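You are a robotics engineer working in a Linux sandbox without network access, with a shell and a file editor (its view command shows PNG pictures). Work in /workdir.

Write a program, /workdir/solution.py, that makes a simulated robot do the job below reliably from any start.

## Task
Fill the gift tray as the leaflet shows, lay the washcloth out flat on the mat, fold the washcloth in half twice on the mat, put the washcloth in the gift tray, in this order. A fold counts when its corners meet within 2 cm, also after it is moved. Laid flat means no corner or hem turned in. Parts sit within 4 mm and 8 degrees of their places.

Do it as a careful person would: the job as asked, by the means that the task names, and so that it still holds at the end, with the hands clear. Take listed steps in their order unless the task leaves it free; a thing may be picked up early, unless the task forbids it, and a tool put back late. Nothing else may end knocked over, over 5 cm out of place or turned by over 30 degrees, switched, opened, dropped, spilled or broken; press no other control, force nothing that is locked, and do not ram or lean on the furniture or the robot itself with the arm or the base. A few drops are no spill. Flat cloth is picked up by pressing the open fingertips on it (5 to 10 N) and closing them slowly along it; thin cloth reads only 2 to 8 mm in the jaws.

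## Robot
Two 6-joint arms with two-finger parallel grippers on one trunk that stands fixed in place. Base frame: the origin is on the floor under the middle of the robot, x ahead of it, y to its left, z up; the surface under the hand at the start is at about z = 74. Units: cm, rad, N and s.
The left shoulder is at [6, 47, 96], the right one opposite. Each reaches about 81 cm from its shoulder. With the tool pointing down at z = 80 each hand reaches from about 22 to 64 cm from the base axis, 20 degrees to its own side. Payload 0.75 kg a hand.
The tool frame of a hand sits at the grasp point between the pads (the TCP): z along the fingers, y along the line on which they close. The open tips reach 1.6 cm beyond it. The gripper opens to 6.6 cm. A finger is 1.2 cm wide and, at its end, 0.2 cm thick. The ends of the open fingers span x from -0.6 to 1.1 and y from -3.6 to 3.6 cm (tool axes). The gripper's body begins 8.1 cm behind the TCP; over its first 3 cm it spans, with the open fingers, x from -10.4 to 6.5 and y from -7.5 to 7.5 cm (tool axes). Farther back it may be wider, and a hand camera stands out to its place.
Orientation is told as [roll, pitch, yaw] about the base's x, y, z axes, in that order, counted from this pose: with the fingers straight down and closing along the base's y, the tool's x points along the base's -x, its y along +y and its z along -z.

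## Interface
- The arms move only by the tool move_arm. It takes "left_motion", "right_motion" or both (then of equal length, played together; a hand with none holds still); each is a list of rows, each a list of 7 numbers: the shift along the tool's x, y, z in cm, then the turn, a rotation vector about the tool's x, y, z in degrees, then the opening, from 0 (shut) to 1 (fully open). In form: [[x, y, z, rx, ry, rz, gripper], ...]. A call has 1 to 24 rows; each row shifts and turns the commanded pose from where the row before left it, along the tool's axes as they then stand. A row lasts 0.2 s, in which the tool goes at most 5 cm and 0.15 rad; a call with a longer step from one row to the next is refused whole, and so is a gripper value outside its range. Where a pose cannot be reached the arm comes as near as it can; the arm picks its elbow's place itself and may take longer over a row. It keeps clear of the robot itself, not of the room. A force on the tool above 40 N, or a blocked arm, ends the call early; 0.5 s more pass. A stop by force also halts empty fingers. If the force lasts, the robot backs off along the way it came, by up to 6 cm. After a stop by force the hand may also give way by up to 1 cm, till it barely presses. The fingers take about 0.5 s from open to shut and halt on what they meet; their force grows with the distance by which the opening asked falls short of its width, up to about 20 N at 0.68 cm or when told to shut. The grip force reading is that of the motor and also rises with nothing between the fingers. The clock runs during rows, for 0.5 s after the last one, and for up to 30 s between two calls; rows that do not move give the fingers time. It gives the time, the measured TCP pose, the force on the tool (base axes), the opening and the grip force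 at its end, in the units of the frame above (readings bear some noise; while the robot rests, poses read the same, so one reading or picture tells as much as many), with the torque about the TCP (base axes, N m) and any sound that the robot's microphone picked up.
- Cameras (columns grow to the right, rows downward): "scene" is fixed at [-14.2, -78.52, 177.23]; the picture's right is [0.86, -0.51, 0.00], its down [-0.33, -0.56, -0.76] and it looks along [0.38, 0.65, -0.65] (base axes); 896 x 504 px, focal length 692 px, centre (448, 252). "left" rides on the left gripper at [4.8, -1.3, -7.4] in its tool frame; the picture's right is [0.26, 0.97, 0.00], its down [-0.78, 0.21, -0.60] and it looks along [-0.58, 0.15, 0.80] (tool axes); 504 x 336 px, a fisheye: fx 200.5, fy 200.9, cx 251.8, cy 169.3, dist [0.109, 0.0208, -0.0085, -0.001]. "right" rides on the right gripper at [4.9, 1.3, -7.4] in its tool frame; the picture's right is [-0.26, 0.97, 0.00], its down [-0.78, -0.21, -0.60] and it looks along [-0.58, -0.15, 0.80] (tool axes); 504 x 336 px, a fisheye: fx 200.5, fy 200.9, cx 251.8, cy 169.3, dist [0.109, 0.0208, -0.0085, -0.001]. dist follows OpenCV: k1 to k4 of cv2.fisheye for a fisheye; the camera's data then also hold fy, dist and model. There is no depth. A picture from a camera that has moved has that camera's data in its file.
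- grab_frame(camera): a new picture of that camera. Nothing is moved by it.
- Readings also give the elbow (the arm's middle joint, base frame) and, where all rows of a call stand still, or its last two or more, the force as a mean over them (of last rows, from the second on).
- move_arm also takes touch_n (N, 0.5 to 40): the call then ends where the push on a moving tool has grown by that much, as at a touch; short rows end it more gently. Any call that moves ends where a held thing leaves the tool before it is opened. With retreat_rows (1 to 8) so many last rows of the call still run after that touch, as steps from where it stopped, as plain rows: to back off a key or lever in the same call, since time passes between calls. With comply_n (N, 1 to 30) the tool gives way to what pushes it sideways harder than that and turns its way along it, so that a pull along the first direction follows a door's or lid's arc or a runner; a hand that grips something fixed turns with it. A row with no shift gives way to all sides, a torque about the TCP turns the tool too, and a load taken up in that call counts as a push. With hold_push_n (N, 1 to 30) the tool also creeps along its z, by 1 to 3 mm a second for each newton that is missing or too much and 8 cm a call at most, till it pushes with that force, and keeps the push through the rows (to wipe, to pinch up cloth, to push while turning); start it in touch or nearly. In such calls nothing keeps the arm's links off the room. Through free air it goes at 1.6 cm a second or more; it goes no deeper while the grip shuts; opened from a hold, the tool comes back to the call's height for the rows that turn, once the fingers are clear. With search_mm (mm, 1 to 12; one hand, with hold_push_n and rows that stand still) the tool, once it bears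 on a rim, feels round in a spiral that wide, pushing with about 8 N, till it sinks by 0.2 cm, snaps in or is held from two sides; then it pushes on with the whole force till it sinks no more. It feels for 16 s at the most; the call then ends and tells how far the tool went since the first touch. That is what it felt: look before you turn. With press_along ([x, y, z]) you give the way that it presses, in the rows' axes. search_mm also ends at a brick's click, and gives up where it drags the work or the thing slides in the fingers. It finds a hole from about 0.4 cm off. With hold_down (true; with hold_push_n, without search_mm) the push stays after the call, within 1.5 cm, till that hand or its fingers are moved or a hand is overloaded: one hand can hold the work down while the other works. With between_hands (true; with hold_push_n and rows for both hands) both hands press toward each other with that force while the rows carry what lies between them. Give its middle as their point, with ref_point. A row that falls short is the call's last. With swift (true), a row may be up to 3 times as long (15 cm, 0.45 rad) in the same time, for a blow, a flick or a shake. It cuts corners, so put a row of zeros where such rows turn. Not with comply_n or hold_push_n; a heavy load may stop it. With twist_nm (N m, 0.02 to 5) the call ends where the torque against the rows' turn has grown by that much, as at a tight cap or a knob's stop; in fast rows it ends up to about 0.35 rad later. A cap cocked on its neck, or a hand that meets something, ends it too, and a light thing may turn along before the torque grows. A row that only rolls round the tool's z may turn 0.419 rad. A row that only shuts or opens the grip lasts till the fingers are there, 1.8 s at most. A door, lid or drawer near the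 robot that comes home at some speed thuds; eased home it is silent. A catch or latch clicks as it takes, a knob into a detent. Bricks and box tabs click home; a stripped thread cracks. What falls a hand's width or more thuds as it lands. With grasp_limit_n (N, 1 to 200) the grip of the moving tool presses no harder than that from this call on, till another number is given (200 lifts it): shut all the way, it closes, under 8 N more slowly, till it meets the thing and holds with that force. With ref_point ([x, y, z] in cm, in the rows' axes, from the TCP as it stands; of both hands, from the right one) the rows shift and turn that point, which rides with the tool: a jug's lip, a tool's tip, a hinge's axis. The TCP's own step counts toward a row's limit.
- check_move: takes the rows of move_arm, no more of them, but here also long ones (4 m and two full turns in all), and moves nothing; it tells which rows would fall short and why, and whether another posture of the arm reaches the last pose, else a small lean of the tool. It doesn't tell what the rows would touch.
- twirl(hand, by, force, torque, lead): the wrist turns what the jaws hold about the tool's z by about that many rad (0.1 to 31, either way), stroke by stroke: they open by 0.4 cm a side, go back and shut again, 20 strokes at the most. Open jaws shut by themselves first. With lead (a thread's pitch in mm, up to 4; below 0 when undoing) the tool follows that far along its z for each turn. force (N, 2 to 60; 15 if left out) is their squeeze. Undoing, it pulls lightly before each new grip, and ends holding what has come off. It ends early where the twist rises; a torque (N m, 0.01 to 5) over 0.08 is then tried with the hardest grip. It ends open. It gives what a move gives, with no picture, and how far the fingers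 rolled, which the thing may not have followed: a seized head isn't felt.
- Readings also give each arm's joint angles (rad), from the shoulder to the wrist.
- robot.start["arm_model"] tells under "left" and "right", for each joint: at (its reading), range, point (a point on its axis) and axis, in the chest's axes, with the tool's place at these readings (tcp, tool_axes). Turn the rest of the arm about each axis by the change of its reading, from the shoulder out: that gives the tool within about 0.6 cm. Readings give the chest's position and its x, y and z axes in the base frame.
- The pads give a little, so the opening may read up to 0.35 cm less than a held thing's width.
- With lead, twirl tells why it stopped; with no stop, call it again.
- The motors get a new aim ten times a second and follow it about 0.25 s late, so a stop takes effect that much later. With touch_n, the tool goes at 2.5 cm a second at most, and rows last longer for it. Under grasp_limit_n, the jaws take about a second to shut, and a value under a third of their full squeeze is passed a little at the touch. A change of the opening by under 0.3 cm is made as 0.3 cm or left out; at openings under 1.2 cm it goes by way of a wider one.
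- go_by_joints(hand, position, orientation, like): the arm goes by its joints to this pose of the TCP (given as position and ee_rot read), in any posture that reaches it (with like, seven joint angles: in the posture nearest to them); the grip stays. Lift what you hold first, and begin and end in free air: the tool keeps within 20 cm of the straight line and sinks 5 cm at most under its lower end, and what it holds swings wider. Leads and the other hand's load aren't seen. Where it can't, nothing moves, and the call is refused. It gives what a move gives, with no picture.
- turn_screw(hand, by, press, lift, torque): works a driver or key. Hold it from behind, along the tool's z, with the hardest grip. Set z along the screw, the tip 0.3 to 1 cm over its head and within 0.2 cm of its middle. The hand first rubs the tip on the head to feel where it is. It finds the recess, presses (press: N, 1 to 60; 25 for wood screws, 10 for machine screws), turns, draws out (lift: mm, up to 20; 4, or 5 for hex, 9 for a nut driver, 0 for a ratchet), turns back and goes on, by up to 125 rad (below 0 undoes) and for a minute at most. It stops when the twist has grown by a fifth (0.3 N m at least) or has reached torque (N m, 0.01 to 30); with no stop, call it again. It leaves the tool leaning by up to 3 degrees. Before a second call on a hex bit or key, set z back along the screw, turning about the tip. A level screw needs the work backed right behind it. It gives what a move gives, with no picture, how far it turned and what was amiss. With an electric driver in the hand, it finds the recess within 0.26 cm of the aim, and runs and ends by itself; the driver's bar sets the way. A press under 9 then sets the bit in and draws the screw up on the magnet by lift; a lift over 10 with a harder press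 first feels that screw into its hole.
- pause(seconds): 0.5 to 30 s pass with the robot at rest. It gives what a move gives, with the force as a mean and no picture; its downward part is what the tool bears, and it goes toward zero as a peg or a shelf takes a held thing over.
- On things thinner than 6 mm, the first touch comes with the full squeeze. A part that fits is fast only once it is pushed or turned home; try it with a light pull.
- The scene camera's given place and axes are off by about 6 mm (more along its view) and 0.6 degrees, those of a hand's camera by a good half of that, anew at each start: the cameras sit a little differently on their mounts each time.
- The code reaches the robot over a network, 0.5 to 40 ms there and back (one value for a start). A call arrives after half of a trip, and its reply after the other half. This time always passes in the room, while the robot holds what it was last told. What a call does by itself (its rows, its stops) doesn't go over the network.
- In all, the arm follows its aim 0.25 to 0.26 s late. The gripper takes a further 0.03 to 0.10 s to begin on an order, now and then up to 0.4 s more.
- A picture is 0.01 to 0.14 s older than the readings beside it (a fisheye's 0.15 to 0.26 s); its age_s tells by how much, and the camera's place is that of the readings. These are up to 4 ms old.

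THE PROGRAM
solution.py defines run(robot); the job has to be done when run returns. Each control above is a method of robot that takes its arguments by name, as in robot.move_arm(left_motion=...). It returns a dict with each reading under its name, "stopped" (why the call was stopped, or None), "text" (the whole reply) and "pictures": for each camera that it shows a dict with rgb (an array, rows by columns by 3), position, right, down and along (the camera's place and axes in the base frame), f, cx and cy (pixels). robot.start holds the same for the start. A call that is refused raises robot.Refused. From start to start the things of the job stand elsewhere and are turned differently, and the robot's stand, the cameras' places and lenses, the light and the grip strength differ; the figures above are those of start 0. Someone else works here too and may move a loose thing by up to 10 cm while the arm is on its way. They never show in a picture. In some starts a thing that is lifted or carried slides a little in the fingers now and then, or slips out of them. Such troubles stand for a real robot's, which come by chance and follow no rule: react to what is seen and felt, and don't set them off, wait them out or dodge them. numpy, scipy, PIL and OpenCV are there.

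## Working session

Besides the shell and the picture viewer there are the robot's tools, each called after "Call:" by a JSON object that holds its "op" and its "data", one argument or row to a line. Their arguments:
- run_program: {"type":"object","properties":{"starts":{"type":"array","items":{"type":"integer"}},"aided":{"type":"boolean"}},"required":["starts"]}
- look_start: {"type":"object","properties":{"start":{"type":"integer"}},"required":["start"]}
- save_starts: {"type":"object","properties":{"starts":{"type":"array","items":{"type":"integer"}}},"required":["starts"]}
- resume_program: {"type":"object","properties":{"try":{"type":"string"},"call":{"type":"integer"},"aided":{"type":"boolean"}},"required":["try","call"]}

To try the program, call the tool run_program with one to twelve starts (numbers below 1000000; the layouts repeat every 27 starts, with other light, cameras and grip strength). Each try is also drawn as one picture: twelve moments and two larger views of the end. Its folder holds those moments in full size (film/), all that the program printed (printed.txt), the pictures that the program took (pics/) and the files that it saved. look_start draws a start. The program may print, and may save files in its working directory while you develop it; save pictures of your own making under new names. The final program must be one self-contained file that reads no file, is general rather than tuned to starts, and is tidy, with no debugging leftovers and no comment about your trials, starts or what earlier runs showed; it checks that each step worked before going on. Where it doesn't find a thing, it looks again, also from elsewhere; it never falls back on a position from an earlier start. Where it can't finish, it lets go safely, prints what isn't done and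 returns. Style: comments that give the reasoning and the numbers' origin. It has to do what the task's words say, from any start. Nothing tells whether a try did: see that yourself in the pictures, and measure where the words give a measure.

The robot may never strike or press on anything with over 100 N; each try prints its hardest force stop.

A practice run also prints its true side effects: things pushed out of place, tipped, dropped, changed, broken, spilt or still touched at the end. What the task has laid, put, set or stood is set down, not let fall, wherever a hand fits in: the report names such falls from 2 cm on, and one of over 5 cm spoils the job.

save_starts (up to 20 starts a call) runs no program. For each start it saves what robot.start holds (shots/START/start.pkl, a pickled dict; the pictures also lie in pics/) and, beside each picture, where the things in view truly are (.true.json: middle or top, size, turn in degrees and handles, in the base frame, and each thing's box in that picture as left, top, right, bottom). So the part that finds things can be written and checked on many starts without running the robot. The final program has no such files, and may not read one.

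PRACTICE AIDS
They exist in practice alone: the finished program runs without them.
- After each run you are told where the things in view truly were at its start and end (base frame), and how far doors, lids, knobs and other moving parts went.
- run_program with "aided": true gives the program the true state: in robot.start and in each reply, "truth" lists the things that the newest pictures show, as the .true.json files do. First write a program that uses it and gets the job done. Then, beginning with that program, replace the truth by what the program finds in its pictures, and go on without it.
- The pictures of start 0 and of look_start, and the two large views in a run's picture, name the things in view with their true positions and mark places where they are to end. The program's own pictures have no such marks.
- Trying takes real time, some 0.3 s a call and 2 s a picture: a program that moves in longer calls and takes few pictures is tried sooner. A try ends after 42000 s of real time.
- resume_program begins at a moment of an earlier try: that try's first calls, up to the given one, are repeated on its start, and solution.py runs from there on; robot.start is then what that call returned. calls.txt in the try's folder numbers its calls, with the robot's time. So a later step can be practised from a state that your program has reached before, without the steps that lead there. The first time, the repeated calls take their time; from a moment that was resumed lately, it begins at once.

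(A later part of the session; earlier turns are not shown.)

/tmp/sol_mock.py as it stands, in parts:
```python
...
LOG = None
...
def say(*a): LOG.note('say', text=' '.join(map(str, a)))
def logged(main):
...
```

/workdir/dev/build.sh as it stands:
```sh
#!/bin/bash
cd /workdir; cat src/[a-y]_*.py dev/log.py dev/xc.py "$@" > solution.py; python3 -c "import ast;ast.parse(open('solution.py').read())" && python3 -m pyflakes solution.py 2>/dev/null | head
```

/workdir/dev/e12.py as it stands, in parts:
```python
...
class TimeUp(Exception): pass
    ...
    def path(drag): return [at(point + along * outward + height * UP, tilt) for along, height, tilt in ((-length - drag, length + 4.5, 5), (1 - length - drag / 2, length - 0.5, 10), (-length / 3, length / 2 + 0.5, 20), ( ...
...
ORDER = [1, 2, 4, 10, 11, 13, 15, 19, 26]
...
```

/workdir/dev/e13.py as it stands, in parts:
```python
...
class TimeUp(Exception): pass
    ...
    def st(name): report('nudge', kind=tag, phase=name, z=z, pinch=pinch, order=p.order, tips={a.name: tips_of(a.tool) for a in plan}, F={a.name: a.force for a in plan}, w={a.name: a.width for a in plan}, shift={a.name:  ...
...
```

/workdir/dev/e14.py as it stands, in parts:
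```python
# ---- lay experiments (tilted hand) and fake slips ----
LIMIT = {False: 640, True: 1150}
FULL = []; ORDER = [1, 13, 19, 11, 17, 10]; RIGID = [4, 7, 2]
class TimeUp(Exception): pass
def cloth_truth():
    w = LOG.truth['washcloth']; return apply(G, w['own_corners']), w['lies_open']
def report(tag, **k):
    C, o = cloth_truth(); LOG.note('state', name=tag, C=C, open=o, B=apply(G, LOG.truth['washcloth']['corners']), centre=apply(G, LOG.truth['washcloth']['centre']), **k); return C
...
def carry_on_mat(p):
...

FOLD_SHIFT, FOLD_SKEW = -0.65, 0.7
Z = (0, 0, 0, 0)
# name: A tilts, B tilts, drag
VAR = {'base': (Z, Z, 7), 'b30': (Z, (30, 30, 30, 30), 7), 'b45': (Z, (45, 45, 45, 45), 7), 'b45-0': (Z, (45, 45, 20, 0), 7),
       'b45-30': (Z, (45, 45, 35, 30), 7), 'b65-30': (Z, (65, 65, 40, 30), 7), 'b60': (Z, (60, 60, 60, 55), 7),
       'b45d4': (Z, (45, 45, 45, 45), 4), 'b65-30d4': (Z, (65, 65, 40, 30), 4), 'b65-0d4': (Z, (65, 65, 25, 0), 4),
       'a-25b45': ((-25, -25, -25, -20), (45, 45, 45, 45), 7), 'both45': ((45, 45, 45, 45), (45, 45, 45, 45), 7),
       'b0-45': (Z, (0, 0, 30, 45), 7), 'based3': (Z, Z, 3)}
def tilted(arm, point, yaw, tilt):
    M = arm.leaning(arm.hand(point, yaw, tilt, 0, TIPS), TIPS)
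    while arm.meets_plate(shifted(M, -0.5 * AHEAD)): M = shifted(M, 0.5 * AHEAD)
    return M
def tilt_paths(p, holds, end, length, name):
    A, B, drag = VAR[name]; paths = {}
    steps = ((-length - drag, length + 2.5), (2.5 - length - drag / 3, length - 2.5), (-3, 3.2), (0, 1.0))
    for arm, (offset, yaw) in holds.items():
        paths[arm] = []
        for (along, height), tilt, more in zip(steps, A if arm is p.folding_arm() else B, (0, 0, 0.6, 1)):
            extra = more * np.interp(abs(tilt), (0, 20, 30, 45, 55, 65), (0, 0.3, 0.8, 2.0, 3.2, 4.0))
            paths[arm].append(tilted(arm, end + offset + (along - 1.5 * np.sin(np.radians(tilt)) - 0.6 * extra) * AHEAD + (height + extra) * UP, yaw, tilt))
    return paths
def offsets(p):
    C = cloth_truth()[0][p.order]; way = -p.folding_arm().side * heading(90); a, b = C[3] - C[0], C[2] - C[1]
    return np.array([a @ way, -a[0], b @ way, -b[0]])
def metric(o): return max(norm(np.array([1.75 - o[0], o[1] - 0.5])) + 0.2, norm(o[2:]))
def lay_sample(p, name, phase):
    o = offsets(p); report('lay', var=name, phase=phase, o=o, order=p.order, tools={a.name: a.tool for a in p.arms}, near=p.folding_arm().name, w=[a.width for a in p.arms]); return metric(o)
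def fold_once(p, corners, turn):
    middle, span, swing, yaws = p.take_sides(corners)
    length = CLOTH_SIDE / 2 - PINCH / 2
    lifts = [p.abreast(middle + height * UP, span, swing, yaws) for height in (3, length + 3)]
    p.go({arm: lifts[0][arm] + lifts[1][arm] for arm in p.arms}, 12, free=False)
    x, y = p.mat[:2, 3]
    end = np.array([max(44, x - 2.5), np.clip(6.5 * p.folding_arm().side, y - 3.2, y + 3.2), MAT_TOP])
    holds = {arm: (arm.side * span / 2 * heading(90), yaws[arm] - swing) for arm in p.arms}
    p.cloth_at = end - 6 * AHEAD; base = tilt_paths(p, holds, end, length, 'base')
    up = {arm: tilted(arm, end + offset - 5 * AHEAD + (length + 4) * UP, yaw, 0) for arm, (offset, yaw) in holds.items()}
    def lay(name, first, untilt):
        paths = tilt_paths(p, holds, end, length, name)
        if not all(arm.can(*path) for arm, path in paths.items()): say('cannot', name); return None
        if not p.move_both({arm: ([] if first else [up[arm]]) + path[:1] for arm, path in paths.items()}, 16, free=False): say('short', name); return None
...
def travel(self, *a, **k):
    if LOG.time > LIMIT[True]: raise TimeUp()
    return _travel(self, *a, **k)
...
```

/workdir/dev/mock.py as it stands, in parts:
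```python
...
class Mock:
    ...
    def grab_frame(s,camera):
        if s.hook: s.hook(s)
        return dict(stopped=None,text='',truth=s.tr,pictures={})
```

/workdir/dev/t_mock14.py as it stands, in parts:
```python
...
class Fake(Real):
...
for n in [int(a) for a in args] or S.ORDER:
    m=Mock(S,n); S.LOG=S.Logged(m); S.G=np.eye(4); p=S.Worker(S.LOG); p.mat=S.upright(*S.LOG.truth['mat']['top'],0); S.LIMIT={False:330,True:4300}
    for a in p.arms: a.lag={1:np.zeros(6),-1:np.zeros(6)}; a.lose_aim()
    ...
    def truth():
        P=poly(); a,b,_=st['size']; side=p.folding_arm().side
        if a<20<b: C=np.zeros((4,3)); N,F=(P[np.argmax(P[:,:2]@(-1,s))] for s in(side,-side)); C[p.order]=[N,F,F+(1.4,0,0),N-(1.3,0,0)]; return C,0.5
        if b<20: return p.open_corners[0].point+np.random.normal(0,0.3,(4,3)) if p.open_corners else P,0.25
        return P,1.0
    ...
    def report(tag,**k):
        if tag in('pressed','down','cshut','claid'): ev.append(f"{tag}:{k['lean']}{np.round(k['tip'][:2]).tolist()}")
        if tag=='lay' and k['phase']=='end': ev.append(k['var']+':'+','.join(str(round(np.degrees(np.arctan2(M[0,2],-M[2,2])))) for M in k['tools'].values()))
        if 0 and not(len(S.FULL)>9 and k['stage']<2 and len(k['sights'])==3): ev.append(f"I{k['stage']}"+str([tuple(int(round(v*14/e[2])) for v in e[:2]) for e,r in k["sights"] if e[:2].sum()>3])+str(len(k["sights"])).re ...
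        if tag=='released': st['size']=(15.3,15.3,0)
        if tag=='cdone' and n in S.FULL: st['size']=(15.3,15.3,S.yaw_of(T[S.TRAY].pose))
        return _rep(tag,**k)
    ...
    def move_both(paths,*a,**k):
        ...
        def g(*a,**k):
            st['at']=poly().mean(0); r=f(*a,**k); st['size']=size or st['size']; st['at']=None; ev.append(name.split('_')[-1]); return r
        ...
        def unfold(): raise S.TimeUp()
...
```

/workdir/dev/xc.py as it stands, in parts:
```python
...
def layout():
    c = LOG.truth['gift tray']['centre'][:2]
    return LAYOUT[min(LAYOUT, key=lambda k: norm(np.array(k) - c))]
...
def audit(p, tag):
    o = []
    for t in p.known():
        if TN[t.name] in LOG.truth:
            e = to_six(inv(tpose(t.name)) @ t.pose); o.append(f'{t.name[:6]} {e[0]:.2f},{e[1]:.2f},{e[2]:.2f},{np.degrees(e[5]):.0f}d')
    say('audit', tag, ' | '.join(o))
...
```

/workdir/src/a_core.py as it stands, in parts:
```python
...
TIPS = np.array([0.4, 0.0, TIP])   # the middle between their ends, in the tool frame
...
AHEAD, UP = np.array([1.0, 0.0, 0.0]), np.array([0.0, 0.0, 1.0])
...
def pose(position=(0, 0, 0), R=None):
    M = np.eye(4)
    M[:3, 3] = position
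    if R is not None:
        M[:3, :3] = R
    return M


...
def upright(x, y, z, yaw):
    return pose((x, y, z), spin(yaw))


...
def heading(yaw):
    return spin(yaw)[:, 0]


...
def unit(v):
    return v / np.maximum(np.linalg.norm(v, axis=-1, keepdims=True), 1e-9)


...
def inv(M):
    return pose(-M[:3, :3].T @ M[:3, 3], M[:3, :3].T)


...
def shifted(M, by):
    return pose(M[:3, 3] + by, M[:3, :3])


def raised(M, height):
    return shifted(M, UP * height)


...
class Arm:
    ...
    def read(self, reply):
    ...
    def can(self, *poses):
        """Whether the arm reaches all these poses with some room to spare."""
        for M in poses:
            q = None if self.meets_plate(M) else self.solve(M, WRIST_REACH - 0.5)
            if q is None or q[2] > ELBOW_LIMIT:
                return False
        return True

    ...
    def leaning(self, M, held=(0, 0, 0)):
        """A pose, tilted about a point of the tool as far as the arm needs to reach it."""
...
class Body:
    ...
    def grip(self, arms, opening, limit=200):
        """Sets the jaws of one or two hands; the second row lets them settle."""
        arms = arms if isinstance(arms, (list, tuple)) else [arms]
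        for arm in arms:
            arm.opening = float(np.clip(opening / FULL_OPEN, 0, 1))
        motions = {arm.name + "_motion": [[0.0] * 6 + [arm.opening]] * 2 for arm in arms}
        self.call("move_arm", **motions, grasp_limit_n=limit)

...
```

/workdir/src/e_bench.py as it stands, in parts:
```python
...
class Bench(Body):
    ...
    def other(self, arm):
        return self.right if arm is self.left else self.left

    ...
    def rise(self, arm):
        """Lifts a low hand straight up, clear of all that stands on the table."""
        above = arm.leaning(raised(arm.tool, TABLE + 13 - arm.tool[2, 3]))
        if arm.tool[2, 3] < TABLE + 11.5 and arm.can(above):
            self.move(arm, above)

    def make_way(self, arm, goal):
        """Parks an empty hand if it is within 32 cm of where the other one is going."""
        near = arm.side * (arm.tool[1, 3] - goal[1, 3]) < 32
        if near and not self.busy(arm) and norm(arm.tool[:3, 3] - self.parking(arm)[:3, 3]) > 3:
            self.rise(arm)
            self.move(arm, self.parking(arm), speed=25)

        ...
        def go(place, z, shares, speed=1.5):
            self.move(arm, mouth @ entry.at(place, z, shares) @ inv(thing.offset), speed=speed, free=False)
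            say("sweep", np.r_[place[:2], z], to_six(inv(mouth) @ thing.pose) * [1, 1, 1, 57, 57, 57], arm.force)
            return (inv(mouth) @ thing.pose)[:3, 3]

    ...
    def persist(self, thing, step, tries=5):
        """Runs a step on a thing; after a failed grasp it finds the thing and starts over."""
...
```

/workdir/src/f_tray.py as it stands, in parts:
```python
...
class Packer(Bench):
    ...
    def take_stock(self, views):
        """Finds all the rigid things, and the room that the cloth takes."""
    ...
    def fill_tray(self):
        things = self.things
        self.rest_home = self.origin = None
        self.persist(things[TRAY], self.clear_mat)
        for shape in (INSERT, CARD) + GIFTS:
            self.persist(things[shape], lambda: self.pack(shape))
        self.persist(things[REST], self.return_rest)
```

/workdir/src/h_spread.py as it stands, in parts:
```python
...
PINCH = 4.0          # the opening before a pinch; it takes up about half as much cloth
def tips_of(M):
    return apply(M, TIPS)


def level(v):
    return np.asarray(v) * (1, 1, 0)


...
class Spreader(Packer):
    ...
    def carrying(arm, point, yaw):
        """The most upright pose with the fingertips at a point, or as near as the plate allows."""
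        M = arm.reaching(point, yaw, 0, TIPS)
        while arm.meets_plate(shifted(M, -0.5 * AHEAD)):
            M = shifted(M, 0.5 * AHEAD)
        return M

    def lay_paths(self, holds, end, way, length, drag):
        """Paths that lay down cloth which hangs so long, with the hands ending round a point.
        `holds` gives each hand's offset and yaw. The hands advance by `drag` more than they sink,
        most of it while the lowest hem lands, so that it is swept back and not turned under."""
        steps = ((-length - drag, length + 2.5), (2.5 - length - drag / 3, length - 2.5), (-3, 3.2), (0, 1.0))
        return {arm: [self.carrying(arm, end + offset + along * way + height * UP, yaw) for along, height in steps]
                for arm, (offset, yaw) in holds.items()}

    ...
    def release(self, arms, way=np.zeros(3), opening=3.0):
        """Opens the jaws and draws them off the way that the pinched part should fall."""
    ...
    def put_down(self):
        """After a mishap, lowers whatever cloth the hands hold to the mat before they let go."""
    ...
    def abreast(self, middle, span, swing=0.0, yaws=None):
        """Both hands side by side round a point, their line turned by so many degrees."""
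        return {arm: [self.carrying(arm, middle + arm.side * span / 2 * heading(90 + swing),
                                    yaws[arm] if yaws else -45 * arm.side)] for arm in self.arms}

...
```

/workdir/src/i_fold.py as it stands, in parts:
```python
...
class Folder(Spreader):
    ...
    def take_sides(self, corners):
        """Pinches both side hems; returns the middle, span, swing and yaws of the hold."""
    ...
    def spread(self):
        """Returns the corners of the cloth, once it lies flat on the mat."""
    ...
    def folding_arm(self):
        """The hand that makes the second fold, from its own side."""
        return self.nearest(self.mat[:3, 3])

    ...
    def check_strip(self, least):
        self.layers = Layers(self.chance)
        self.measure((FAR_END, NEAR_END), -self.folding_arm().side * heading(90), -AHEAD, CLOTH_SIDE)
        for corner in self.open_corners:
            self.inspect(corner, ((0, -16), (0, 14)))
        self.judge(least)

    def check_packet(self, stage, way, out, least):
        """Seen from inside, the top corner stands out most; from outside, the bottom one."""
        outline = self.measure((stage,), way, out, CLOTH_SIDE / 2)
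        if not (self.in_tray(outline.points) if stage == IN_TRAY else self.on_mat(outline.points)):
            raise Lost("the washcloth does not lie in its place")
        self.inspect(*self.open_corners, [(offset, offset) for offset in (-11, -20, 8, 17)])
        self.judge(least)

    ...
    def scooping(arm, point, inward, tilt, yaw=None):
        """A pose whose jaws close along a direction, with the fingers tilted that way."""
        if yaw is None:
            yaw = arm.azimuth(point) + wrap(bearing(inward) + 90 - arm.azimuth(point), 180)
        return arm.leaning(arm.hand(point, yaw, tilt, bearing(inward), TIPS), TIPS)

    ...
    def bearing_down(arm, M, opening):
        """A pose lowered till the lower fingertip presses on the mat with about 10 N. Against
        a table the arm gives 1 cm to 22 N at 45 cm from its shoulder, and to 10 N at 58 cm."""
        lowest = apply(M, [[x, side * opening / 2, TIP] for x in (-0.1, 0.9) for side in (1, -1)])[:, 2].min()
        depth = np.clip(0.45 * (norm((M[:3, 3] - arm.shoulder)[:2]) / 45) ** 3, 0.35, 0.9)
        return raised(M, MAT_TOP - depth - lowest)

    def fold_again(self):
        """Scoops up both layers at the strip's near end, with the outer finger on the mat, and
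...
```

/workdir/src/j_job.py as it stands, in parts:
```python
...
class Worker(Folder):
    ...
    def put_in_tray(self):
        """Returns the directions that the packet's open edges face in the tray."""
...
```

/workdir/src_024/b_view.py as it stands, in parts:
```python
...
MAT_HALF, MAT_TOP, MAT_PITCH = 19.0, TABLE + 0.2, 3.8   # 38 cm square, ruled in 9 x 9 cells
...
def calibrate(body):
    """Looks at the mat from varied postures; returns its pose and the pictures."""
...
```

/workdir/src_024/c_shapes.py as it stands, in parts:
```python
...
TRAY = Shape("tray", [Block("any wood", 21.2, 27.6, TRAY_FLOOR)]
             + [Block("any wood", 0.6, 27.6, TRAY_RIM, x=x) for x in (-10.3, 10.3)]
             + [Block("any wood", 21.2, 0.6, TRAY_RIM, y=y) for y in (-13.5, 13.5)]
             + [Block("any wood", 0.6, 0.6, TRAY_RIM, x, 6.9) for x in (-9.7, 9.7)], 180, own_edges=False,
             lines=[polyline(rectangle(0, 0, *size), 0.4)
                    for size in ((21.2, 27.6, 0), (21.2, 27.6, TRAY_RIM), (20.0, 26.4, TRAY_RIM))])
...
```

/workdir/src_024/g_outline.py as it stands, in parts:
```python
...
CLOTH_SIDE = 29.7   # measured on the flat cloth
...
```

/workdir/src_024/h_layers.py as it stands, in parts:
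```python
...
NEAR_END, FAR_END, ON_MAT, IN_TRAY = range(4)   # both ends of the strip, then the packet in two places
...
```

```bash
cd /workdir && cat dev/t_e14.py; python3 dev/t_e14.py 025 2>&1 | cut -c1-220 | head -150
```

```text
exec(open('/workdir/dev/rd.py').read())
for f in sorted(sum([glob.glob(f'/workdir/runs/{r}*/log.pkl') for r in sys.argv[1:]],[])):
    log=pickle.load(open(f,'rb')); print('==',f); line=''
    for n,k,r in log:
        if n=='note' and k['tag']=='state' and k['name']=='lay':
            o=k['o']; C=np.array(k['C'])[k['order']]
            if k['phase']=='hang':
                if line: print(line)
                line=f"{k['n']:3d} {k['var']:9s} hang A{C[3,2]-C[0,2]:5.1f} B{C[2,2]-C[1,2]:5.1f} w {k['w'][0]:.2f},{k['w'][1]:.2f}"
            else: line+=f" | {k['phase'][:4]} a({o[0]:5.2f},{o[1]:5.2f}) b({o[2]:5.2f},{o[3]:5.2f})"
        elif n=='note' and k['tag']=='state' and k['name'] in('FLAT','fold1','released','cdone','judged'):
            if line: print(line); line=''
            C=np.array(k['C']); print('   ',k['n'],f"t{k['time']:.0f}",k['name'],np.sort(cdist(C[:,:2],C[:,:2])[np.triu_indices(4,1)]).round(2),k.get('odds',''))
        elif n=='note' and k['tag']=='say' and k['text'][:4] in('LOST','CHOS','STOP','SHOR','cann','shor','Trac','UNFO'):
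            if line: print(line); line=''
            print('   ',k['n'],f"t{k['time']:.0f}",k['text'][-400:])
    if line: print(line)
== /workdir/runs/025_start298/log.pkl
    56 t64 hes(arm, tip, layers)
                            ~~~~~~~~~~~~^^^^^^^^^^^^^^^^^^
  File "solution.py", line 2262, in pinches
    M = self.pinch_pose(arm, self.ground(tip.point - inset * tip.outward, layers), yaw)
  File "solution.py", line 2240, in pinch_pose
    return M if abs(arm.solve(M)[5]) < 2.75 else None
                    ~~~~~~~~~~~~^^^
TypeError: 'NoneType' object is not subscriptable

== /workdir/runs/025_start299/log.pkl
    46 t56 STOP stopped in row 5 (left hand): the held thing left the tool; the commanded pose is now the measured one
    46 t56 LOST the card rest slipped out of the left hand
    74 t95 STOP stopped in row 6 (left hand): the force on the tool changed by as much as was asked; the commanded pose now lies on the row's line, as far along as the tool got
    113 t153 LOST the right hand missed the insert
    138 t188 STOP stopped in row 10 (right hand): the held thing left the tool; the commanded pose is now the measured one
    138 t188 LOST the insert slipped out of the right hand
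    256 t336 LOST FAKE slip of the candle
    347 t459 LOST FAKE slip of the bottle
== /workdir/runs/025_start301/log.pkl
    61 t76 STOP stopped in row 1 (left hand): the held thing left the tool; the commanded pose is now the measured one
    62 t79 LOST the insert slipped out of the left hand
    119 t144 LOST the right hand missed the insert
    145 t178 LOST FAKE slip of the insert
    181 t218 ~~~~~~~~~^^
  File "solution.py", line 1910, in fill_tray
    self.persist(things[shape], lambda: self.pack(shape))
    ~~~~~~~~~~~~^^^^^^^^^^^^^^^^^^^^^^^^^^^^^^^^^^^^^^^^^
  File "solution.py", line 1592, in persist
    views = self.find(sought, fallen=True)
  File "solution.py", line 1351, in find
    raise Trouble(f"the {thing.name} was not found")
<run_path>.Trouble: the insert was not found

== /workdir/runs/025_start304/log.pkl
    114 t156 LOST FAKE slip of the insert
    154 t208 LOST the insert would not go into the tray
    254 t335 LOST FAKE slip of the soap
    268 t366 LOST the right hand missed the soap
    280 t385 LOST the fallen soap cannot be gripped
    292 t404 LOST the fallen soap cannot be gripped
    304 t424 LOST the fallen soap cannot be gripped
    316 t444 audit(p, 'filled'); return
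                                           ~~~~~~~~~~~^^
  File "solution.py", line 1910, in fill_tray
    self.persist(things[shape], lambda: self.pack(shape))
    ~~~~~~~~~~~~^^^^^^^^^^^^^^^^^^^^^^^^^^^^^^^^^^^^^^^^^
  File "solution.py", line 1597, in persist
    raise Trouble(f"the {thing.name} could not be handled")
<run_path>.Trouble: the soap could not be handled

== /workdir/runs/025_start307/log.pkl
    115 t141 FLAT [28.52 28.9  29.32 29.71 40.88 41.45] 
124 b65-30d4  hang A -0.6 B  2.5 w 0.46,0.44
    125 t162 SHORT ["left hand out of reach, approached as far as the arm can: row 4 (row 4: the arm would meet the robot's body; short by 0.7 cm and 0.0 rad)"]
    125 t162 short b65-30d4
127 b65-0d4   hang A -0.3 B  2.8 w 0.46,0.44
    128 t169 SHORT ["left hand out of reach, approached as far as the arm can: row 4 (row 4: the arm would meet the robot's body; short by 1.1 cm and 0.0 rad)"]
    128 t169 short b65-0d4
129 a-25b45   hang A  0.1 B  2.6 w 0.44,0.44 | end a( 1.00, 0.80) b( 1.01,-1.90) | unti a( 1.10, 0.80) b( 0.91,-1.70)
132 both45    hang A -0.5 B  2.7 w 0.44,0.46 | end a( 1.30, 1.10) b( 1.11,-2.00) | unti a( 1.30, 1.10) b( 1.01,-1.80)
135 b0-45     hang A -0.3 B  3.0 w 0.46,0.46 | end a( 1.30, 0.80) b( 1.21,-2.40) | unti a( 1.30, 0.80) b( 1.21,-2.30)
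138 based3    hang A -0.2 B  3.1 w 0.46,0.46 | end a( 0.99, 2.80) b( 1.20,-1.20)
140 base      hang A -0.3 B  2.9 w 0.46,0.46 | end a( 1.30, 0.90) b( 1.41,-2.89)
142 b30       hang A -0.4 B  2.9 w 0.46,0.46 | end a( 1.10, 0.90) b( 1.11,-2.20) | unti a( 1.10, 0.90) b( 1.21,-2.40)
145 b45       hang A -0.1 B  3.0 w 0.46,0.46 | end a( 1.10, 0.90) b( 1.11,-2.20) | unti a( 1.20, 0.90) b( 1.11,-2.50)
148 b45-0     hang A -0.3 B  3.0 w 0.46,0.46 | end a( 1.10, 0.80) b( 1.01,-2.70)
150 b45-30    hang A -0.3 B  2.9 w 0.46,0.46 | end a( 1.10, 0.90) b( 1.01,-2.20) | unti a( 1.10, 0.90) b( 1.11,-2.50)
153 b65-30    hang A -0.1 B  3.1 w 0.46,0.46
    154 t254 SHORT ["left hand out of reach, approached as far as the arm can: row 4 (row 4: the arm would meet the robot's body; short by 0.7 cm and 0.0 rad)"]
    154 t254 short b65-30
155 b60       hang A -0.1 B  3.1 w 0.46,0.46
    156 t260 SHORT ["left hand out of reach, approached as far as the arm can: row 5 (row 5: the arm would meet the robot's body; short by 1.5 cm and 0.0 rad)"]
    156 t260 short b60
157 b45d4     hang A -0.2 B  3.0 w 0.46,0.46 | end a( 0.90, 0.60) b( 0.91,-2.20) | unti a( 1.00, 0.60) b( 1.01,-2.20)
    159 t271 CHOSEN ('a-25b45', True) [np.float64(1.9235384061671426)]
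160 a-25b45   hang A  0.2 B  2.9 w 0.46,0.46 | end a( 0.80, 0.50) b( 0.71,-2.30) | unti a( 0.80, 0.50) b( 0.91,-2.40) | rele a( 0.90, 0.50) b( 0.91,-2.30)
    164 t284 fold1 [ 1.03  2.47 28.21 29.12 29.14 30.02] 
    191 t325 judged [ 1.03  2.47 28.21 29.12 29.14 30.02] 0.295
    207 t348 released [0.5  0.64 1.08 1.91 2.06 2.51] 
    232 t387 judged [0.5  0.64 1.08 1.91 2.06 2.51] 0.44
    248 t414 cdone [0.5  0.92 0.94 1.14 1.44 1.91] 
    272 t448 judged [0.5  0.92 0.94 1.14 1.44 1.91] 0.535
    272 t448 UNFOLD
    321 t518 FLAT [28.91 29.3  29.7  29.72 41.45 41.72] 
331 a-25b45   hang A  1.3 B  3.2 w 0.25,0.35 | end a( 2.80, 0.31) b( 0.42,-5.10) | unti a( 2.90, 0.41) b( 2.52,-4.09)
337 both45    hang A  0.5 B  2.9 w 0.25,0.37 | end a( 3.19, 1.71) b( 0.72,-4.80) | unti a( 3.09, 1.41) b( 3.01,-3.59)
343 b45d4     hang A  1.1 B  3.1 w 0.23,0.32 | end a( 2.70, 0.61) b( 1.61,-2.39) | unti a( 2.80, 0.41) b( 1.81,-2.59)
    346 t611 CHOSEN ('b45-30', False) [np.float64(2.4166091947189137)]
    346 t611 cannot b45-30
 | rele a( 2.90, 0.41) b( 2.11,-2.79)
    348 t614 fold1 [ 2.93  3.5  16.82 19.31 20.   22.36] 
    352 t620 LOST the washcloth is not folded in half
    352 t620 UNFOLD
== /workdir/runs/025_start308/log.pkl
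    62 t80 LOST the cloth's tip is out of reach
    143 t200 FLAT [28.8  28.83 29.3  29.72 41.1  41.39] 
152 base      hang A -0.2 B  1.0 w 0.36,0.44 | end a( 0.80, 1.20) b( 2.50, 0.79)
    153 t222 cannot b30
    155 t233 STOP stopped in row 22 (right hand): the held thing left the tool; the commanded pose is now the measured one
    155 t233 short b45
    155 t233 LOST dropped
    167 t254 hes(arm, tip, layers)
                            ~~~~~~~~~~~~^^^^^^^^^^^^^^^^^^
  File "solution.py", line 2262, in pinches
    M = self.pinch_pose(arm, self.ground(tip.point - inset * tip.outward, layers), yaw)
  File "solution.py", line 2240, in pinch_pose
    return M if abs(arm.solve(M)[5]) < 2.75 else None
                    ~~~~~~~~~~~~^^^
TypeError: 'NoneType' object is not subscriptable

== /workdir/runs/025_start310/log.pkl
    173 t239 FLAT [29.11 29.11 29.21 29.51 41.25 41.45] 
    181 t255 cannot b45-30
    181 t255 cannot b65-30
183 b60       hang A  0.7 B  2.7 w 0.42,0.42
    184 t268 SHORT ["right hand out of reach, approached as far as the arm can: row 5 (row 5: the arm would meet the robot's body; short by 1.3 cm and 0.0 rad)"]
    184 t268 short b60
188 b45d4     hang A  0.5 B  2.4 w 0.35,0.24
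    189 t292 STOP stopped in row 13 (left hand): the arm was blocked; the commanded pose is now the measured one
    189 t292 short b45d4
    189 t292 cannot b65-30d4
193 b65-0d4   hang A  0.2 B  3.5 w 0.35,0.11
    194 t315 SHORT ["right hand out of reach, approached as far as the arm can: row 4 (row 4: the arm would meet the robot's body; short by 1.9 cm and 0.0 rad)"]
    194 t315 short b65-0d4
    194 t315 LOST dropped
    336 t507 FLAT [29.06 29.22 29.63 29.75 41.56 41.64] 
345 b45-30    hang A  0.1 B -0.3 w 0.37,0.42 | end a( 0.59, 1.11) b( 0.50, 0.41) | unti a( 0.69, 1.11) b( 0.50, 0.21)
348 b65-30    hang A -0.1 B  1.2 w 0.35,0.40
    349 t532 SHORT ["right hand out of reach, approached as far as the arm can: row 4 (row 4: the arm would meet the robot's body; short by 0.8 cm and 0.0 rad)"]
    349 t532 short b65-30
350 b60       hang A -0.1 B  1.4 w 0.35,0.37
    351 t538 SHORT ["right hand out of reach, approached as far as the arm can: row 5 (row 5: the arm would meet the robot's body; short by 1.7 cm and 0.0 rad)"]
    351 t538 short b60
352 b45d4     hang A -0.1 B  1.7 w 0.35,0.37 | end a( 0.59, 1.01) b( 0.71,-1.09) | unti a( 0.69, 1.01) b( 0.62,-1.49)
355 b65-30d4  hang A  0.1 B  1.4 w 0.37,0.37
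    356 t554 SHORT ["right hand out of reach, approached as far as the arm can: row 3 (row 3: the arm would meet the robot's body; short by 0.4 cm and 0.0 rad)"]
    356 t554 short b65-30d4
357 b65-0d4   hang A  0.0 B  1.4 w 0.37,0.37
    358 t560 SHORT ["right hand out of reach, approached as far as the arm can: row 3 (row 3: the arm would meet the robot's body; short by 0.4 cm and 0.0 rad)"]
    358 t560 short b65-0d4
359 a-25b45   hang A  0.8 B  1.5 w 0.35,0.37 | end a( 0.59, 0.51) b( 0.42,-1.30) | unti a( 0.49, 0.51) b( 0.31,-1.10)
362 both45    hang A -0.4 B  1.7 w 0.35,0.37 | end a( 1.09, 1.21) b( 1.02,-1.49) | unti a( 0.98, 1.31) b( 1.02,-1.29)
365 b0-45     hang A  0.3 B  2.3 w 0.33,0.37 | end a( 1.29, 0.92) b( 1.13,-2.09) | unti a( 1.29, 1.02) b( 1.22,-1.99)
368 based3    hang A  0.4 B  2.3 w 0.35,0.35 | end a( 0.89, 0.71) b( 0.92,-1.99)
370 base      hang A  0.4 B  2.2 w 0.35,0.37 | end a( 0.99, 0.51) b( 0.83,-2.09)
372 b30       hang A  0.4 B  2.0 w 0.35,0.37 | end a( 0.79, 0.51) b( 0.72,-1.59) | unti a( 0.89, 0.51) b( 0.72,-1.69)
375 b45       hang A  0.4 B  1.8 w 0.35,0.37 | end a( 0.69, 0.51) b( 0.62,-1.59) | unti a( 0.69, 0.51) b( 0.62,-1.59)
378 b45-0     hang A  0.5 B  1.8 w 0.35,0.37 | end a( 0.59, 0.51) b( 0.52,-1.59)
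    379 t628 CHOSEN ('b45-30', True) [np.float64(1.425147071329136)]
```

```bash
cd /workdir && python3 - <<'E'
s=open('dev/e14.py').read()
head=s[:s.index("FOLD_SHIFT, FOLD_SKEW = -0.65")]
head=head.replace("# ---- lay experiments (tilted hand) and fake slips ----","# ---- trim experiments ----").replace("LIMIT = {False: 640, True: 1150}\nFULL = []; ORDER = [1, 13, 19, 11, 17, 10]; RIGID = [4, 7, 2]","LIMIT = {False: 690, True: 860}\nFULL = [8, 14, 24, 25]; ORDER = [1, 13, 19, 10, 17] + FULL")
body='''FOLD_SHIFT, FOLD_SKEW = -0.65, 0.7
def frame(p):
    C = cloth_truth()[0][p.order]; way = unit(level(C[1] + C[2] - C[0] - C[3])); out = np.cross(way, UP); out *= -np.sign(out[0]); return C, way, out
def offsets(p):
    C, way, out = frame(p); a, b = C[3] - C[0], C[2] - C[1]
    return np.array([a @ way, a @ out, b @ way, b @ out])
def trial_note(p, arm, phase, par):
    report('trim', phase=phase, par=par, o=offsets(p), order=p.order, tool=arm.tool, F=arm.force, w=arm.width, arm=arm.name)
def insist(p, arm, path, speed, opening=None):
    any(p.move_both({arm: path}, speed, None if opening is None else {arm: opening}, free=False) for _ in range(3))
def approach(p, arm, M, opening, par):
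    if not arm.can(M, raised(M, 5.5)): say('cannot', par); return False
    p.go({arm: [raised(M, 5.5)]}, 20, openings={arm: opening}); trial_note(p, arm, 'before', par)
    p.go({arm: [raised(M, 2.2)]}, 8); insist(p, arm, [M], 4); trial_note(p, arm, 'pressed', par); return True
def leave(p, arm, par):
    insist(p, arm, [arm.leaning(raised(arm.tool, 5), TIPS)], 8); trial_note(p, arm, 'done', par)
def shear(p, arm, **par):
    C, way, out = frame(p); delta = par['delta']; opening = par['opening'] + min(delta, 0)
    point = C[1] + par['inset'] * unit(C[0] - C[1]) - (0.55 + opening / 2) * out
    M = raised(p.bearing_down(arm, p.scooping(arm, point, -out, par['tilt']), opening), par['lift'])
    if not approach(p, arm, M, opening, par): return
    if par['follow']:
        for share in (1 / 3, 2 / 3, 1): insist(p, arm, [shifted(M, share * delta / 2 * par['follow'] * out)], 4, opening - share * delta)
    else: p.grip(arm, opening - delta)
    trial_note(p, arm, 'shifted', par); leave(p, arm, par)
def top_pinch(p, arm, **par):
    C, way, out = frame(p); point = C[2] - par['inset'] * way - par['depth'] * out
    M = raised(p.bearing_down(arm, p.scooping(arm, point, -out if par['closing'] == 'x' else -way, 0), par['opening']), par['lift'])
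    if not approach(p, arm, M, par['opening'], par): return
    p.grip(arm, 0); trial_note(p, arm, 'shut', par); N = raised(M, MAT_TOP - tips_of(M)[2])
    insist(p, arm, [raised(N, 2.4)], 6); trial_note(p, arm, 'lifted', par)
    insist(p, arm, [shifted(N, par['delta'] * out + h * UP) for h in (2.4, 1.3)], 5); trial_note(p, arm, 'shifted', par)
    p.grip(arm, 3.5); leave(p, arm, par)
def spine(p, arm, **par):
    C, way, out = frame(p); point = (C[1] + C[2]) / 2 - par['inset'] * way - (15.1 + 0.8 - par['opening'] / 2) * out
    M = p.bearing_down(arm, p.scooping(arm, point, out, par['tilt']), par['opening'])
    if not approach(p, arm, M, par['opening'], par): return
    p.grip(arm, 0); trial_note(p, arm, 'shut', par); N = raised(M, MAT_TOP - tips_of(M)[2]); h = par['high']
    insist(p, arm, [arm.leaning(shifted(N, a * out + z * UP), TIPS) for a, z in ((0.4 * h, h), (-0.5, 1.3))], 8); trial_note(p, arm, 'shifted', par)
    p.grip(arm, 3.5); leave(p, arm, par)
def trims(p, count):
    arm = p.other(p.folding_arm()); pick = lambda *v: v[p.dice.integers(len(v))]
    C, way, out = frame(p); p.rise(p.other(arm)); p.make_way(p.other(arm), pose(C[1])); p.travel(arm, p.scooping(arm, C[1] - 3 * way - 3 * out + 9 * UP, -out, 0))
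    for k in range(count + 3):
        o = offsets(p); b = o[3]; last = k >= count
        if np.abs(o).max() > 4.5 or (last and -1.25 < b < -0.35): break
        common = dict(opening=pick(3.6, 5.0), tilt=pick(2, 5, 8, 11), lift=pick(0.15, 0.4), inset=pick(2.5, 5), follow=pick(0, 1, 1.5))
        pinch = dict(kind='P', opening=4.0, lift=pick(0.35, 0.6), closing=pick('x', 'y'), inset=4.0, depth=pick(4.0, 8.0))
        if b < -1.25:
            delta = float(np.clip(-0.7 - b, 0.9, 2.0))
            if k and not last and pick(0, 0, 0, 1): top_pinch(p, arm, delta=delta, **pinch); continue
            good = [par for gain, par in sorted(p.gains, key=lambda g: -g[0]) if gain > 0.4]
            if good and (last or k == 0): common = good[0]
            shear(p, arm, kind='S', delta=delta, **common); p.gains.append(((offsets(p)[3] - b) / delta, common))
        else:
            kind = pick('S', 'S', 'R', 'P') if b < -0.55 else pick('R', 'R', 'P'); delta = -float(np.clip(b + (0.8 if last else 2.3), 0.9, 2.0))
            if kind == 'S': shear(p, arm, kind='S', delta=delta, **common)
            elif kind == 'P': top_pinch(p, arm, delta=delta, **pinch)
            else: spine(p, arm, kind='R', delta=-1, opening=pick(3.2, 4.6), tilt=11, inset=3.5, high=pick(2.5, 6))
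    p.rise(arm); report('trimmed', o=offsets(p))
def fold_once(p, corners, push):
    middle, span, swing, yaws = p.take_sides(corners)
    length = CLOTH_SIDE / 2 - PINCH / 2
    lifts = [p.abreast(middle + height * UP, span, swing, yaws) for height in (3, length + 3)]
    p.go({arm: lifts[0][arm] + lifts[1][arm] for arm in p.arms}, 12, free=False)
    x, y = p.mat[:2, 3]
    end = np.array([max(44, x - 2.5), np.clip(6.5 * p.folding_arm().side, y - 3.2, y + 3.2), MAT_TOP])
    holds = {arm: (arm.side * span / 2 * heading(90), yaws[arm] - swing) for arm in p.arms}
    p.cloth_at = end - 6 * AHEAD; paths = p.lay_paths(holds, end, AHEAD, length, 7)
    def note(phase): report('lay', phase=phase, o=offsets(p), order=p.order, w=[a.width for a in p.arms])
    def at(arm, along, height): return p.carrying(arm, end + holds[arm][0] + along * AHEAD + height * UP, holds[arm][1])
    def lay():
        p.go({arm: path[:1] for arm, path in paths.items()}, 12, free=False); note('hang')
        p.go({arm: path[1:] for arm, path in paths.items()}, 12, free=False); note('end')
    lay()
    if push:
        B = p.other(p.folding_arm())
        for along, height in ((0, 2.5), (-1.5, 2.5), (-3, 2.5), (-4.5, 2.5), (0, 2.5), (-2, 5), (-5, 5), (-2, 1.0), (0, 1.0)):
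            p.go({B: [at(B, along, height)]}, 8, free=False); note(f'push {along} {height}')
        p.go({arm: [at(arm, -5, length + 4)] for arm in p.arms}, 14, free=False); lay()
    p.release(p.arms, AHEAD); note('released')
def cloth_main(p, lay):
    count = ORDER.index(lay) if lay in ORDER else lay; full = lay in FULL; p.limit = LIMIT[full]; p.dice = np.random.default_rng(lay); p.gains = []; folds = 0
    for turn in itertools.count():
        try:
            p.late = False
            if p.open_corners: say('UNFOLD'); p.unfold()
            corners = p.spread(); C = report('FLAT'); p.late = True
            side = p.folding_arm().side; p.order = [int(np.argmax(C[:, :2] @ v)) for v in ((1, side), (1, -side), (-1, -side), (-1, side))]
            fold_once(p, corners, not full and folds == 0 and count % 2 == 0); report('fold1'); folds += 1
            trims(p, 4 if full else 14 if folds == 1 else 4)
            if LOG.time > p.limit + 30: return
            p.check_strip(0)
            way, out = p.fold_again(); p.check_packet(ON_MAT, way, out, 0); LOG.grab_frame(camera='scene')
            if full:
                way, out = p.put_in_tray(); LOG.grab_frame(camera='scene'); p.check_packet(IN_TRAY, way, out, 0); audit(p, 'cloth'); return
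            if LOG.time < 720: carry_on_mat(p)
        except Lost as e:
            say('LOST', e); p.put_down()
def main(robot):
    global G
    p = Worker(robot); p.mat, views = calibrate(p); lay = layout()
    LOG.note('cal', mat=p.mat, errors={a.name: a.errors for a in p.arms}, mounts={a.name: a.mounts for a in p.arms})
    G = p.mat @ inv(upright(*LOG.truth['mat']['top'], 0))
    p.take_stock(views); audit(p, 'stock')
    if lay in FULL: p.fill_tray(); audit(p, 'filled')
    else: p.persist(p.things[TRAY], p.clear_mat)
    p.cloth_at = p.cloth_points.mean(0); p.cloth_points = np.zeros((0, 3))
    try: cloth_main(p, lay)
    except TimeUp: pass
run = logged(main)
'''
open('dev/e15.py','w').write(head+body)
m=open('dev/t_mock14.py').read()
m=m.replace("S.LIMIT={False:330,True:4300}","S.LIMIT={False:330,True:4300}")
m=m.replace("""        if tag=='lay' and k['phase']=='end': ev.append(k['var']+':'+','.join(str(round(np.degrees(np.arctan2(M[0,2],-M[2,2])))) for M in k['tools'].values()))
""","""        if tag=='trim' and k['phase']=='pressed': ev.append(k['par']['kind']+str(k['par'].get('tilt',0))+':'+str(round(np.degrees(np.arctan2(k['tool'][0,2],-k['tool'][2,2])))))
        if tag=='lay' and k['phase']=='hang': st['size']=(15.3,29.8,0); st['at']=None
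        if tag=='trim' and k['phase']=='done': st['b']=st.get('b',2.2)-k['par']['delta']
""").replace("F+(1.4,0,0)","F+(st.get('b',2.2),0,0)")
open('dev/t_mock15.py','w').write(m)
E
dev/build.sh dev/e15.py; (timeout 500 python3 dev/t_mock15.py 1 13 19 10 17 > /tmp/m1.txt 2>&1 & timeout 500 python3 dev/t_mock15.py 8 14 24 25 > /tmp/m2.txt 2>&1; wait); cat /tmp/m1.txt /tmp/m2.txt | cut -c1-1500
```

```text
1 mat 44,-6 once S8:8 R11:-6 P0:0 P0:0 S8:8 P0:0 S8:8 S8:8 S8:8 R11:-6 S11:11 S11:11 S2:2 S5:5 S11:11 pressed:11[36, -20] down:8[35, 5] cshut:26[32, 5] claid:25[32, 5] one two t 331 cpu 5 []
13 mat 44,4 once S11:11 P0:0 S2:2 P0:0 P0:0 R11:-4 S8:8 S8:8 S11:11 P0:0 P0:0 P0:0 S8:8 S2:2 S8:8 pressed:11[36, 20] down:8[35, -5] cshut:26[32, -5] claid:25[32, -5] one two slide t 335 cpu 5 []
19 mat 39,-21 slide once S5:10 P0:8 S5:6 R11:8 P0:10 S5:8 S11:11 S2:6 S2:4 R11:8 S2:7 S8:8 S8:9 P0:8 S2:7 pressed:11[36, -31] down:0[35, -6] cshut:26[32, -7] claid:25[32, -7] one two t 352 cpu 6 []
10 mat 39,-6 slide once S11:11 S8:8 S8:8 P0:0 P0:0 R11:-4 S2:2 S11:11 P0:0 S11:11 S5:5 R11:-6 S2:2 R11:-6 S2:2 pressed:11[36, -20] down:8[35, 5] cshut:26[32, 5] claid:25[32, 5] one two t 341 cpu 5 []
17 mat 39,-1 slide once S11:11 S2:2 S2:2 R11:-8 S8:8 P0:0 P0:0 S8:8 S11:11 P0:0 S2:2 S8:8 S11:11 S2:2 S8:8 pressed:11[36, -18] down:12[35, 8] cshut:26[32, 7] claid:25[32, 7] one two t 336 cpu 5 []
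8 mat 39,-11 slide once S5:5 S11:11 S8:8 S2:2 S5:5 pressed:11[36, -21] down:4[35, 4] cshut:26[32, 3] claid:25[47, -60] Traceback (most recent call last):
  File "/workdir/dev/t_mock15.py", line 76, in <module>
    try: S.cloth_main(p,n)
         ~~~~~~~~~~~~^^^^^
  File "/workdir/solution.py", line 3087, in cloth_main
    way, out = p.put_in_tray(); LOG.grab_frame(camera='scene'); p.check_packet(IN_TRAY, way, out, 0); audit(p, 'cloth'); return
               ~~~~~~~~~~~~~^^
  File "/workdir/solution.py", line 2853, in put_in_tray
    self.find(tray)   # the cloth may have drawn it along
    ~~~~~~~~~^^^^^^
  File "/workdir/solution.py", line 1353, in find
    raise Trouble(f"the {thing.name} was not found")
solution.Trouble: the tray was not found
 t 199 cpu 5 []
14 mat 39,-1 slide once S11:11 P0:0 S11:11 P0:0 S11:11 pressed:11[36, -18] down:12[35, 8] cshut:26[32, 7] claid:25[43, -48] Traceback (most recent call last):
  File "/workdir/dev/t_mock15.py", line 76, in <module>
    try: S.cloth_main(p,n)
         ~~~~~~~~~~~~^^^^^
  File "/workdir/solution.py", line 3087, in cloth_main
    way, out = p.put_in_tray(); LOG.grab_frame(camera='scene'); p.check_packet(IN_TRAY, way, out, 0); audit(p, 'cloth'); return
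               ~~~~~~~~~~~~~^^
  File "/workdir/solution.py", line 2853, in put_in_tray
    self.find(tray)   # the cloth may have drawn it along
    ~~~~~~~~~^^^^^^
  File "/workdir/solution.py", line 1353, in find
    raise Trouble(f"the {thing.name} was not found")
solution.Trouble: the tray was not found
 t 200 cpu 5 []
24 mat 49,9 once S5:5 R11:-1 S5:5 S11:11 S5:5 pressed:11[38, 20] down:12[38, -5] one two slide once R11:-1 S5:5 S5:5 S2:2 pressed:11[38, 20] down:12[38, -5] one two slide once S5:5 S11:11 R11:-1 S11:11 pressed:11[38, 20] down:12[38, -5] one two slide once P0:0 S8:8 R11:-1 S2:2 pressed:11[38, 20] down:12[38, -5] one two slide once R11:-1 S2:2 S8:8 S8:8 pressed:11[38, 20] down:12[38, -5] one two slide once P0:0 S11:11 S2:2 P0:0 pressed:11[38, 20] down:12[38, -5] one two slide once S2:2 P0:0 S8:8 S8:8 pressed:11[38, 20] down:12[38, -5] one two slide once R11:-1 S5:5 S11:11 S2:2 pressed:11[38, 20] down:12[38, -5] one two slide once S2:2 S8:8 R11:-1 S8:8 pressed:11[38, 20] down:12[38, -5] one two slide once S11:11 S5:5 S2:2 P0:0 pressed:11[38, 20] down:12[38, -5] one two slide once S8:8 S2:2 R11:-1 S8:8 pressed:11[38, 20] down:12[38, -5] one two slide once S2:2 S5:5 R11:-1 S11:11 pressed:11[39, 20] down:12[38, -5] one two slide once S2:2 S2:2 P0:0 P0:0 pressed:11[38, 20] down:12[38, -5] one two slide once P0:0 S8:8 R11:-1 S5:5 pressed:11[38, 20] down:12[38, -5] one two slide once R11:-1 S8:8 S11:11 P0:0 pressed:11[38, 20] down:12[38, -5] one two slide once S5:5 P0:0 S8:8 S2:2 pressed:11[38, 20] down:12[38, -5] one two slide once S5:5 P0:0 S8:8 S5:5 pressed:11[38, 20] down:12[38, -5] one two slide once S2:2 S11:11 P0:0 S2:2 pressed:11[38, 20] down:12[38, -5] one two slide once S2:2 S8:8 S8:8 P0:0 pressed:11[39, 20] down:12[38, -5] one two slide once S11:11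 S5:5 S2:2 S8:8 pressed:11
25 mat 39,-11 slide once S2:2 R11:-3 P0:0 S2:2 S2:2 pressed:11[36, -21] down:4[35, 4] cshut:26[32, 3] claid:25[41, -43] Traceback (most recent call last):
  File "/workdir/dev/t_mock15.py", line 76, in <module>
    try: S.cloth_main(p,n)
         ~~~~~~~~~~~~^^^^^
  File "/workdir/solution.py", line 3087, in cloth_main
    way, out = p.put_in_tray(); LOG.grab_frame(camera='scene'); p.check_packet(IN_TRAY, way, out, 0); audit(p, 'cloth'); return
               ~~~~~~~~~~~~~^^
  File "/workdir/solution.py", line 2853, in put_in_tray
    self.find(tray)   # the cloth may have drawn it along
    ~~~~~~~~~^^^^^^
  File "/workdir/solution.py", line 1353, in find
    raise Trouble(f"the {thing.name} was not found")
solution.Trouble: the tray was not found
 t 203 cpu 5 []
```

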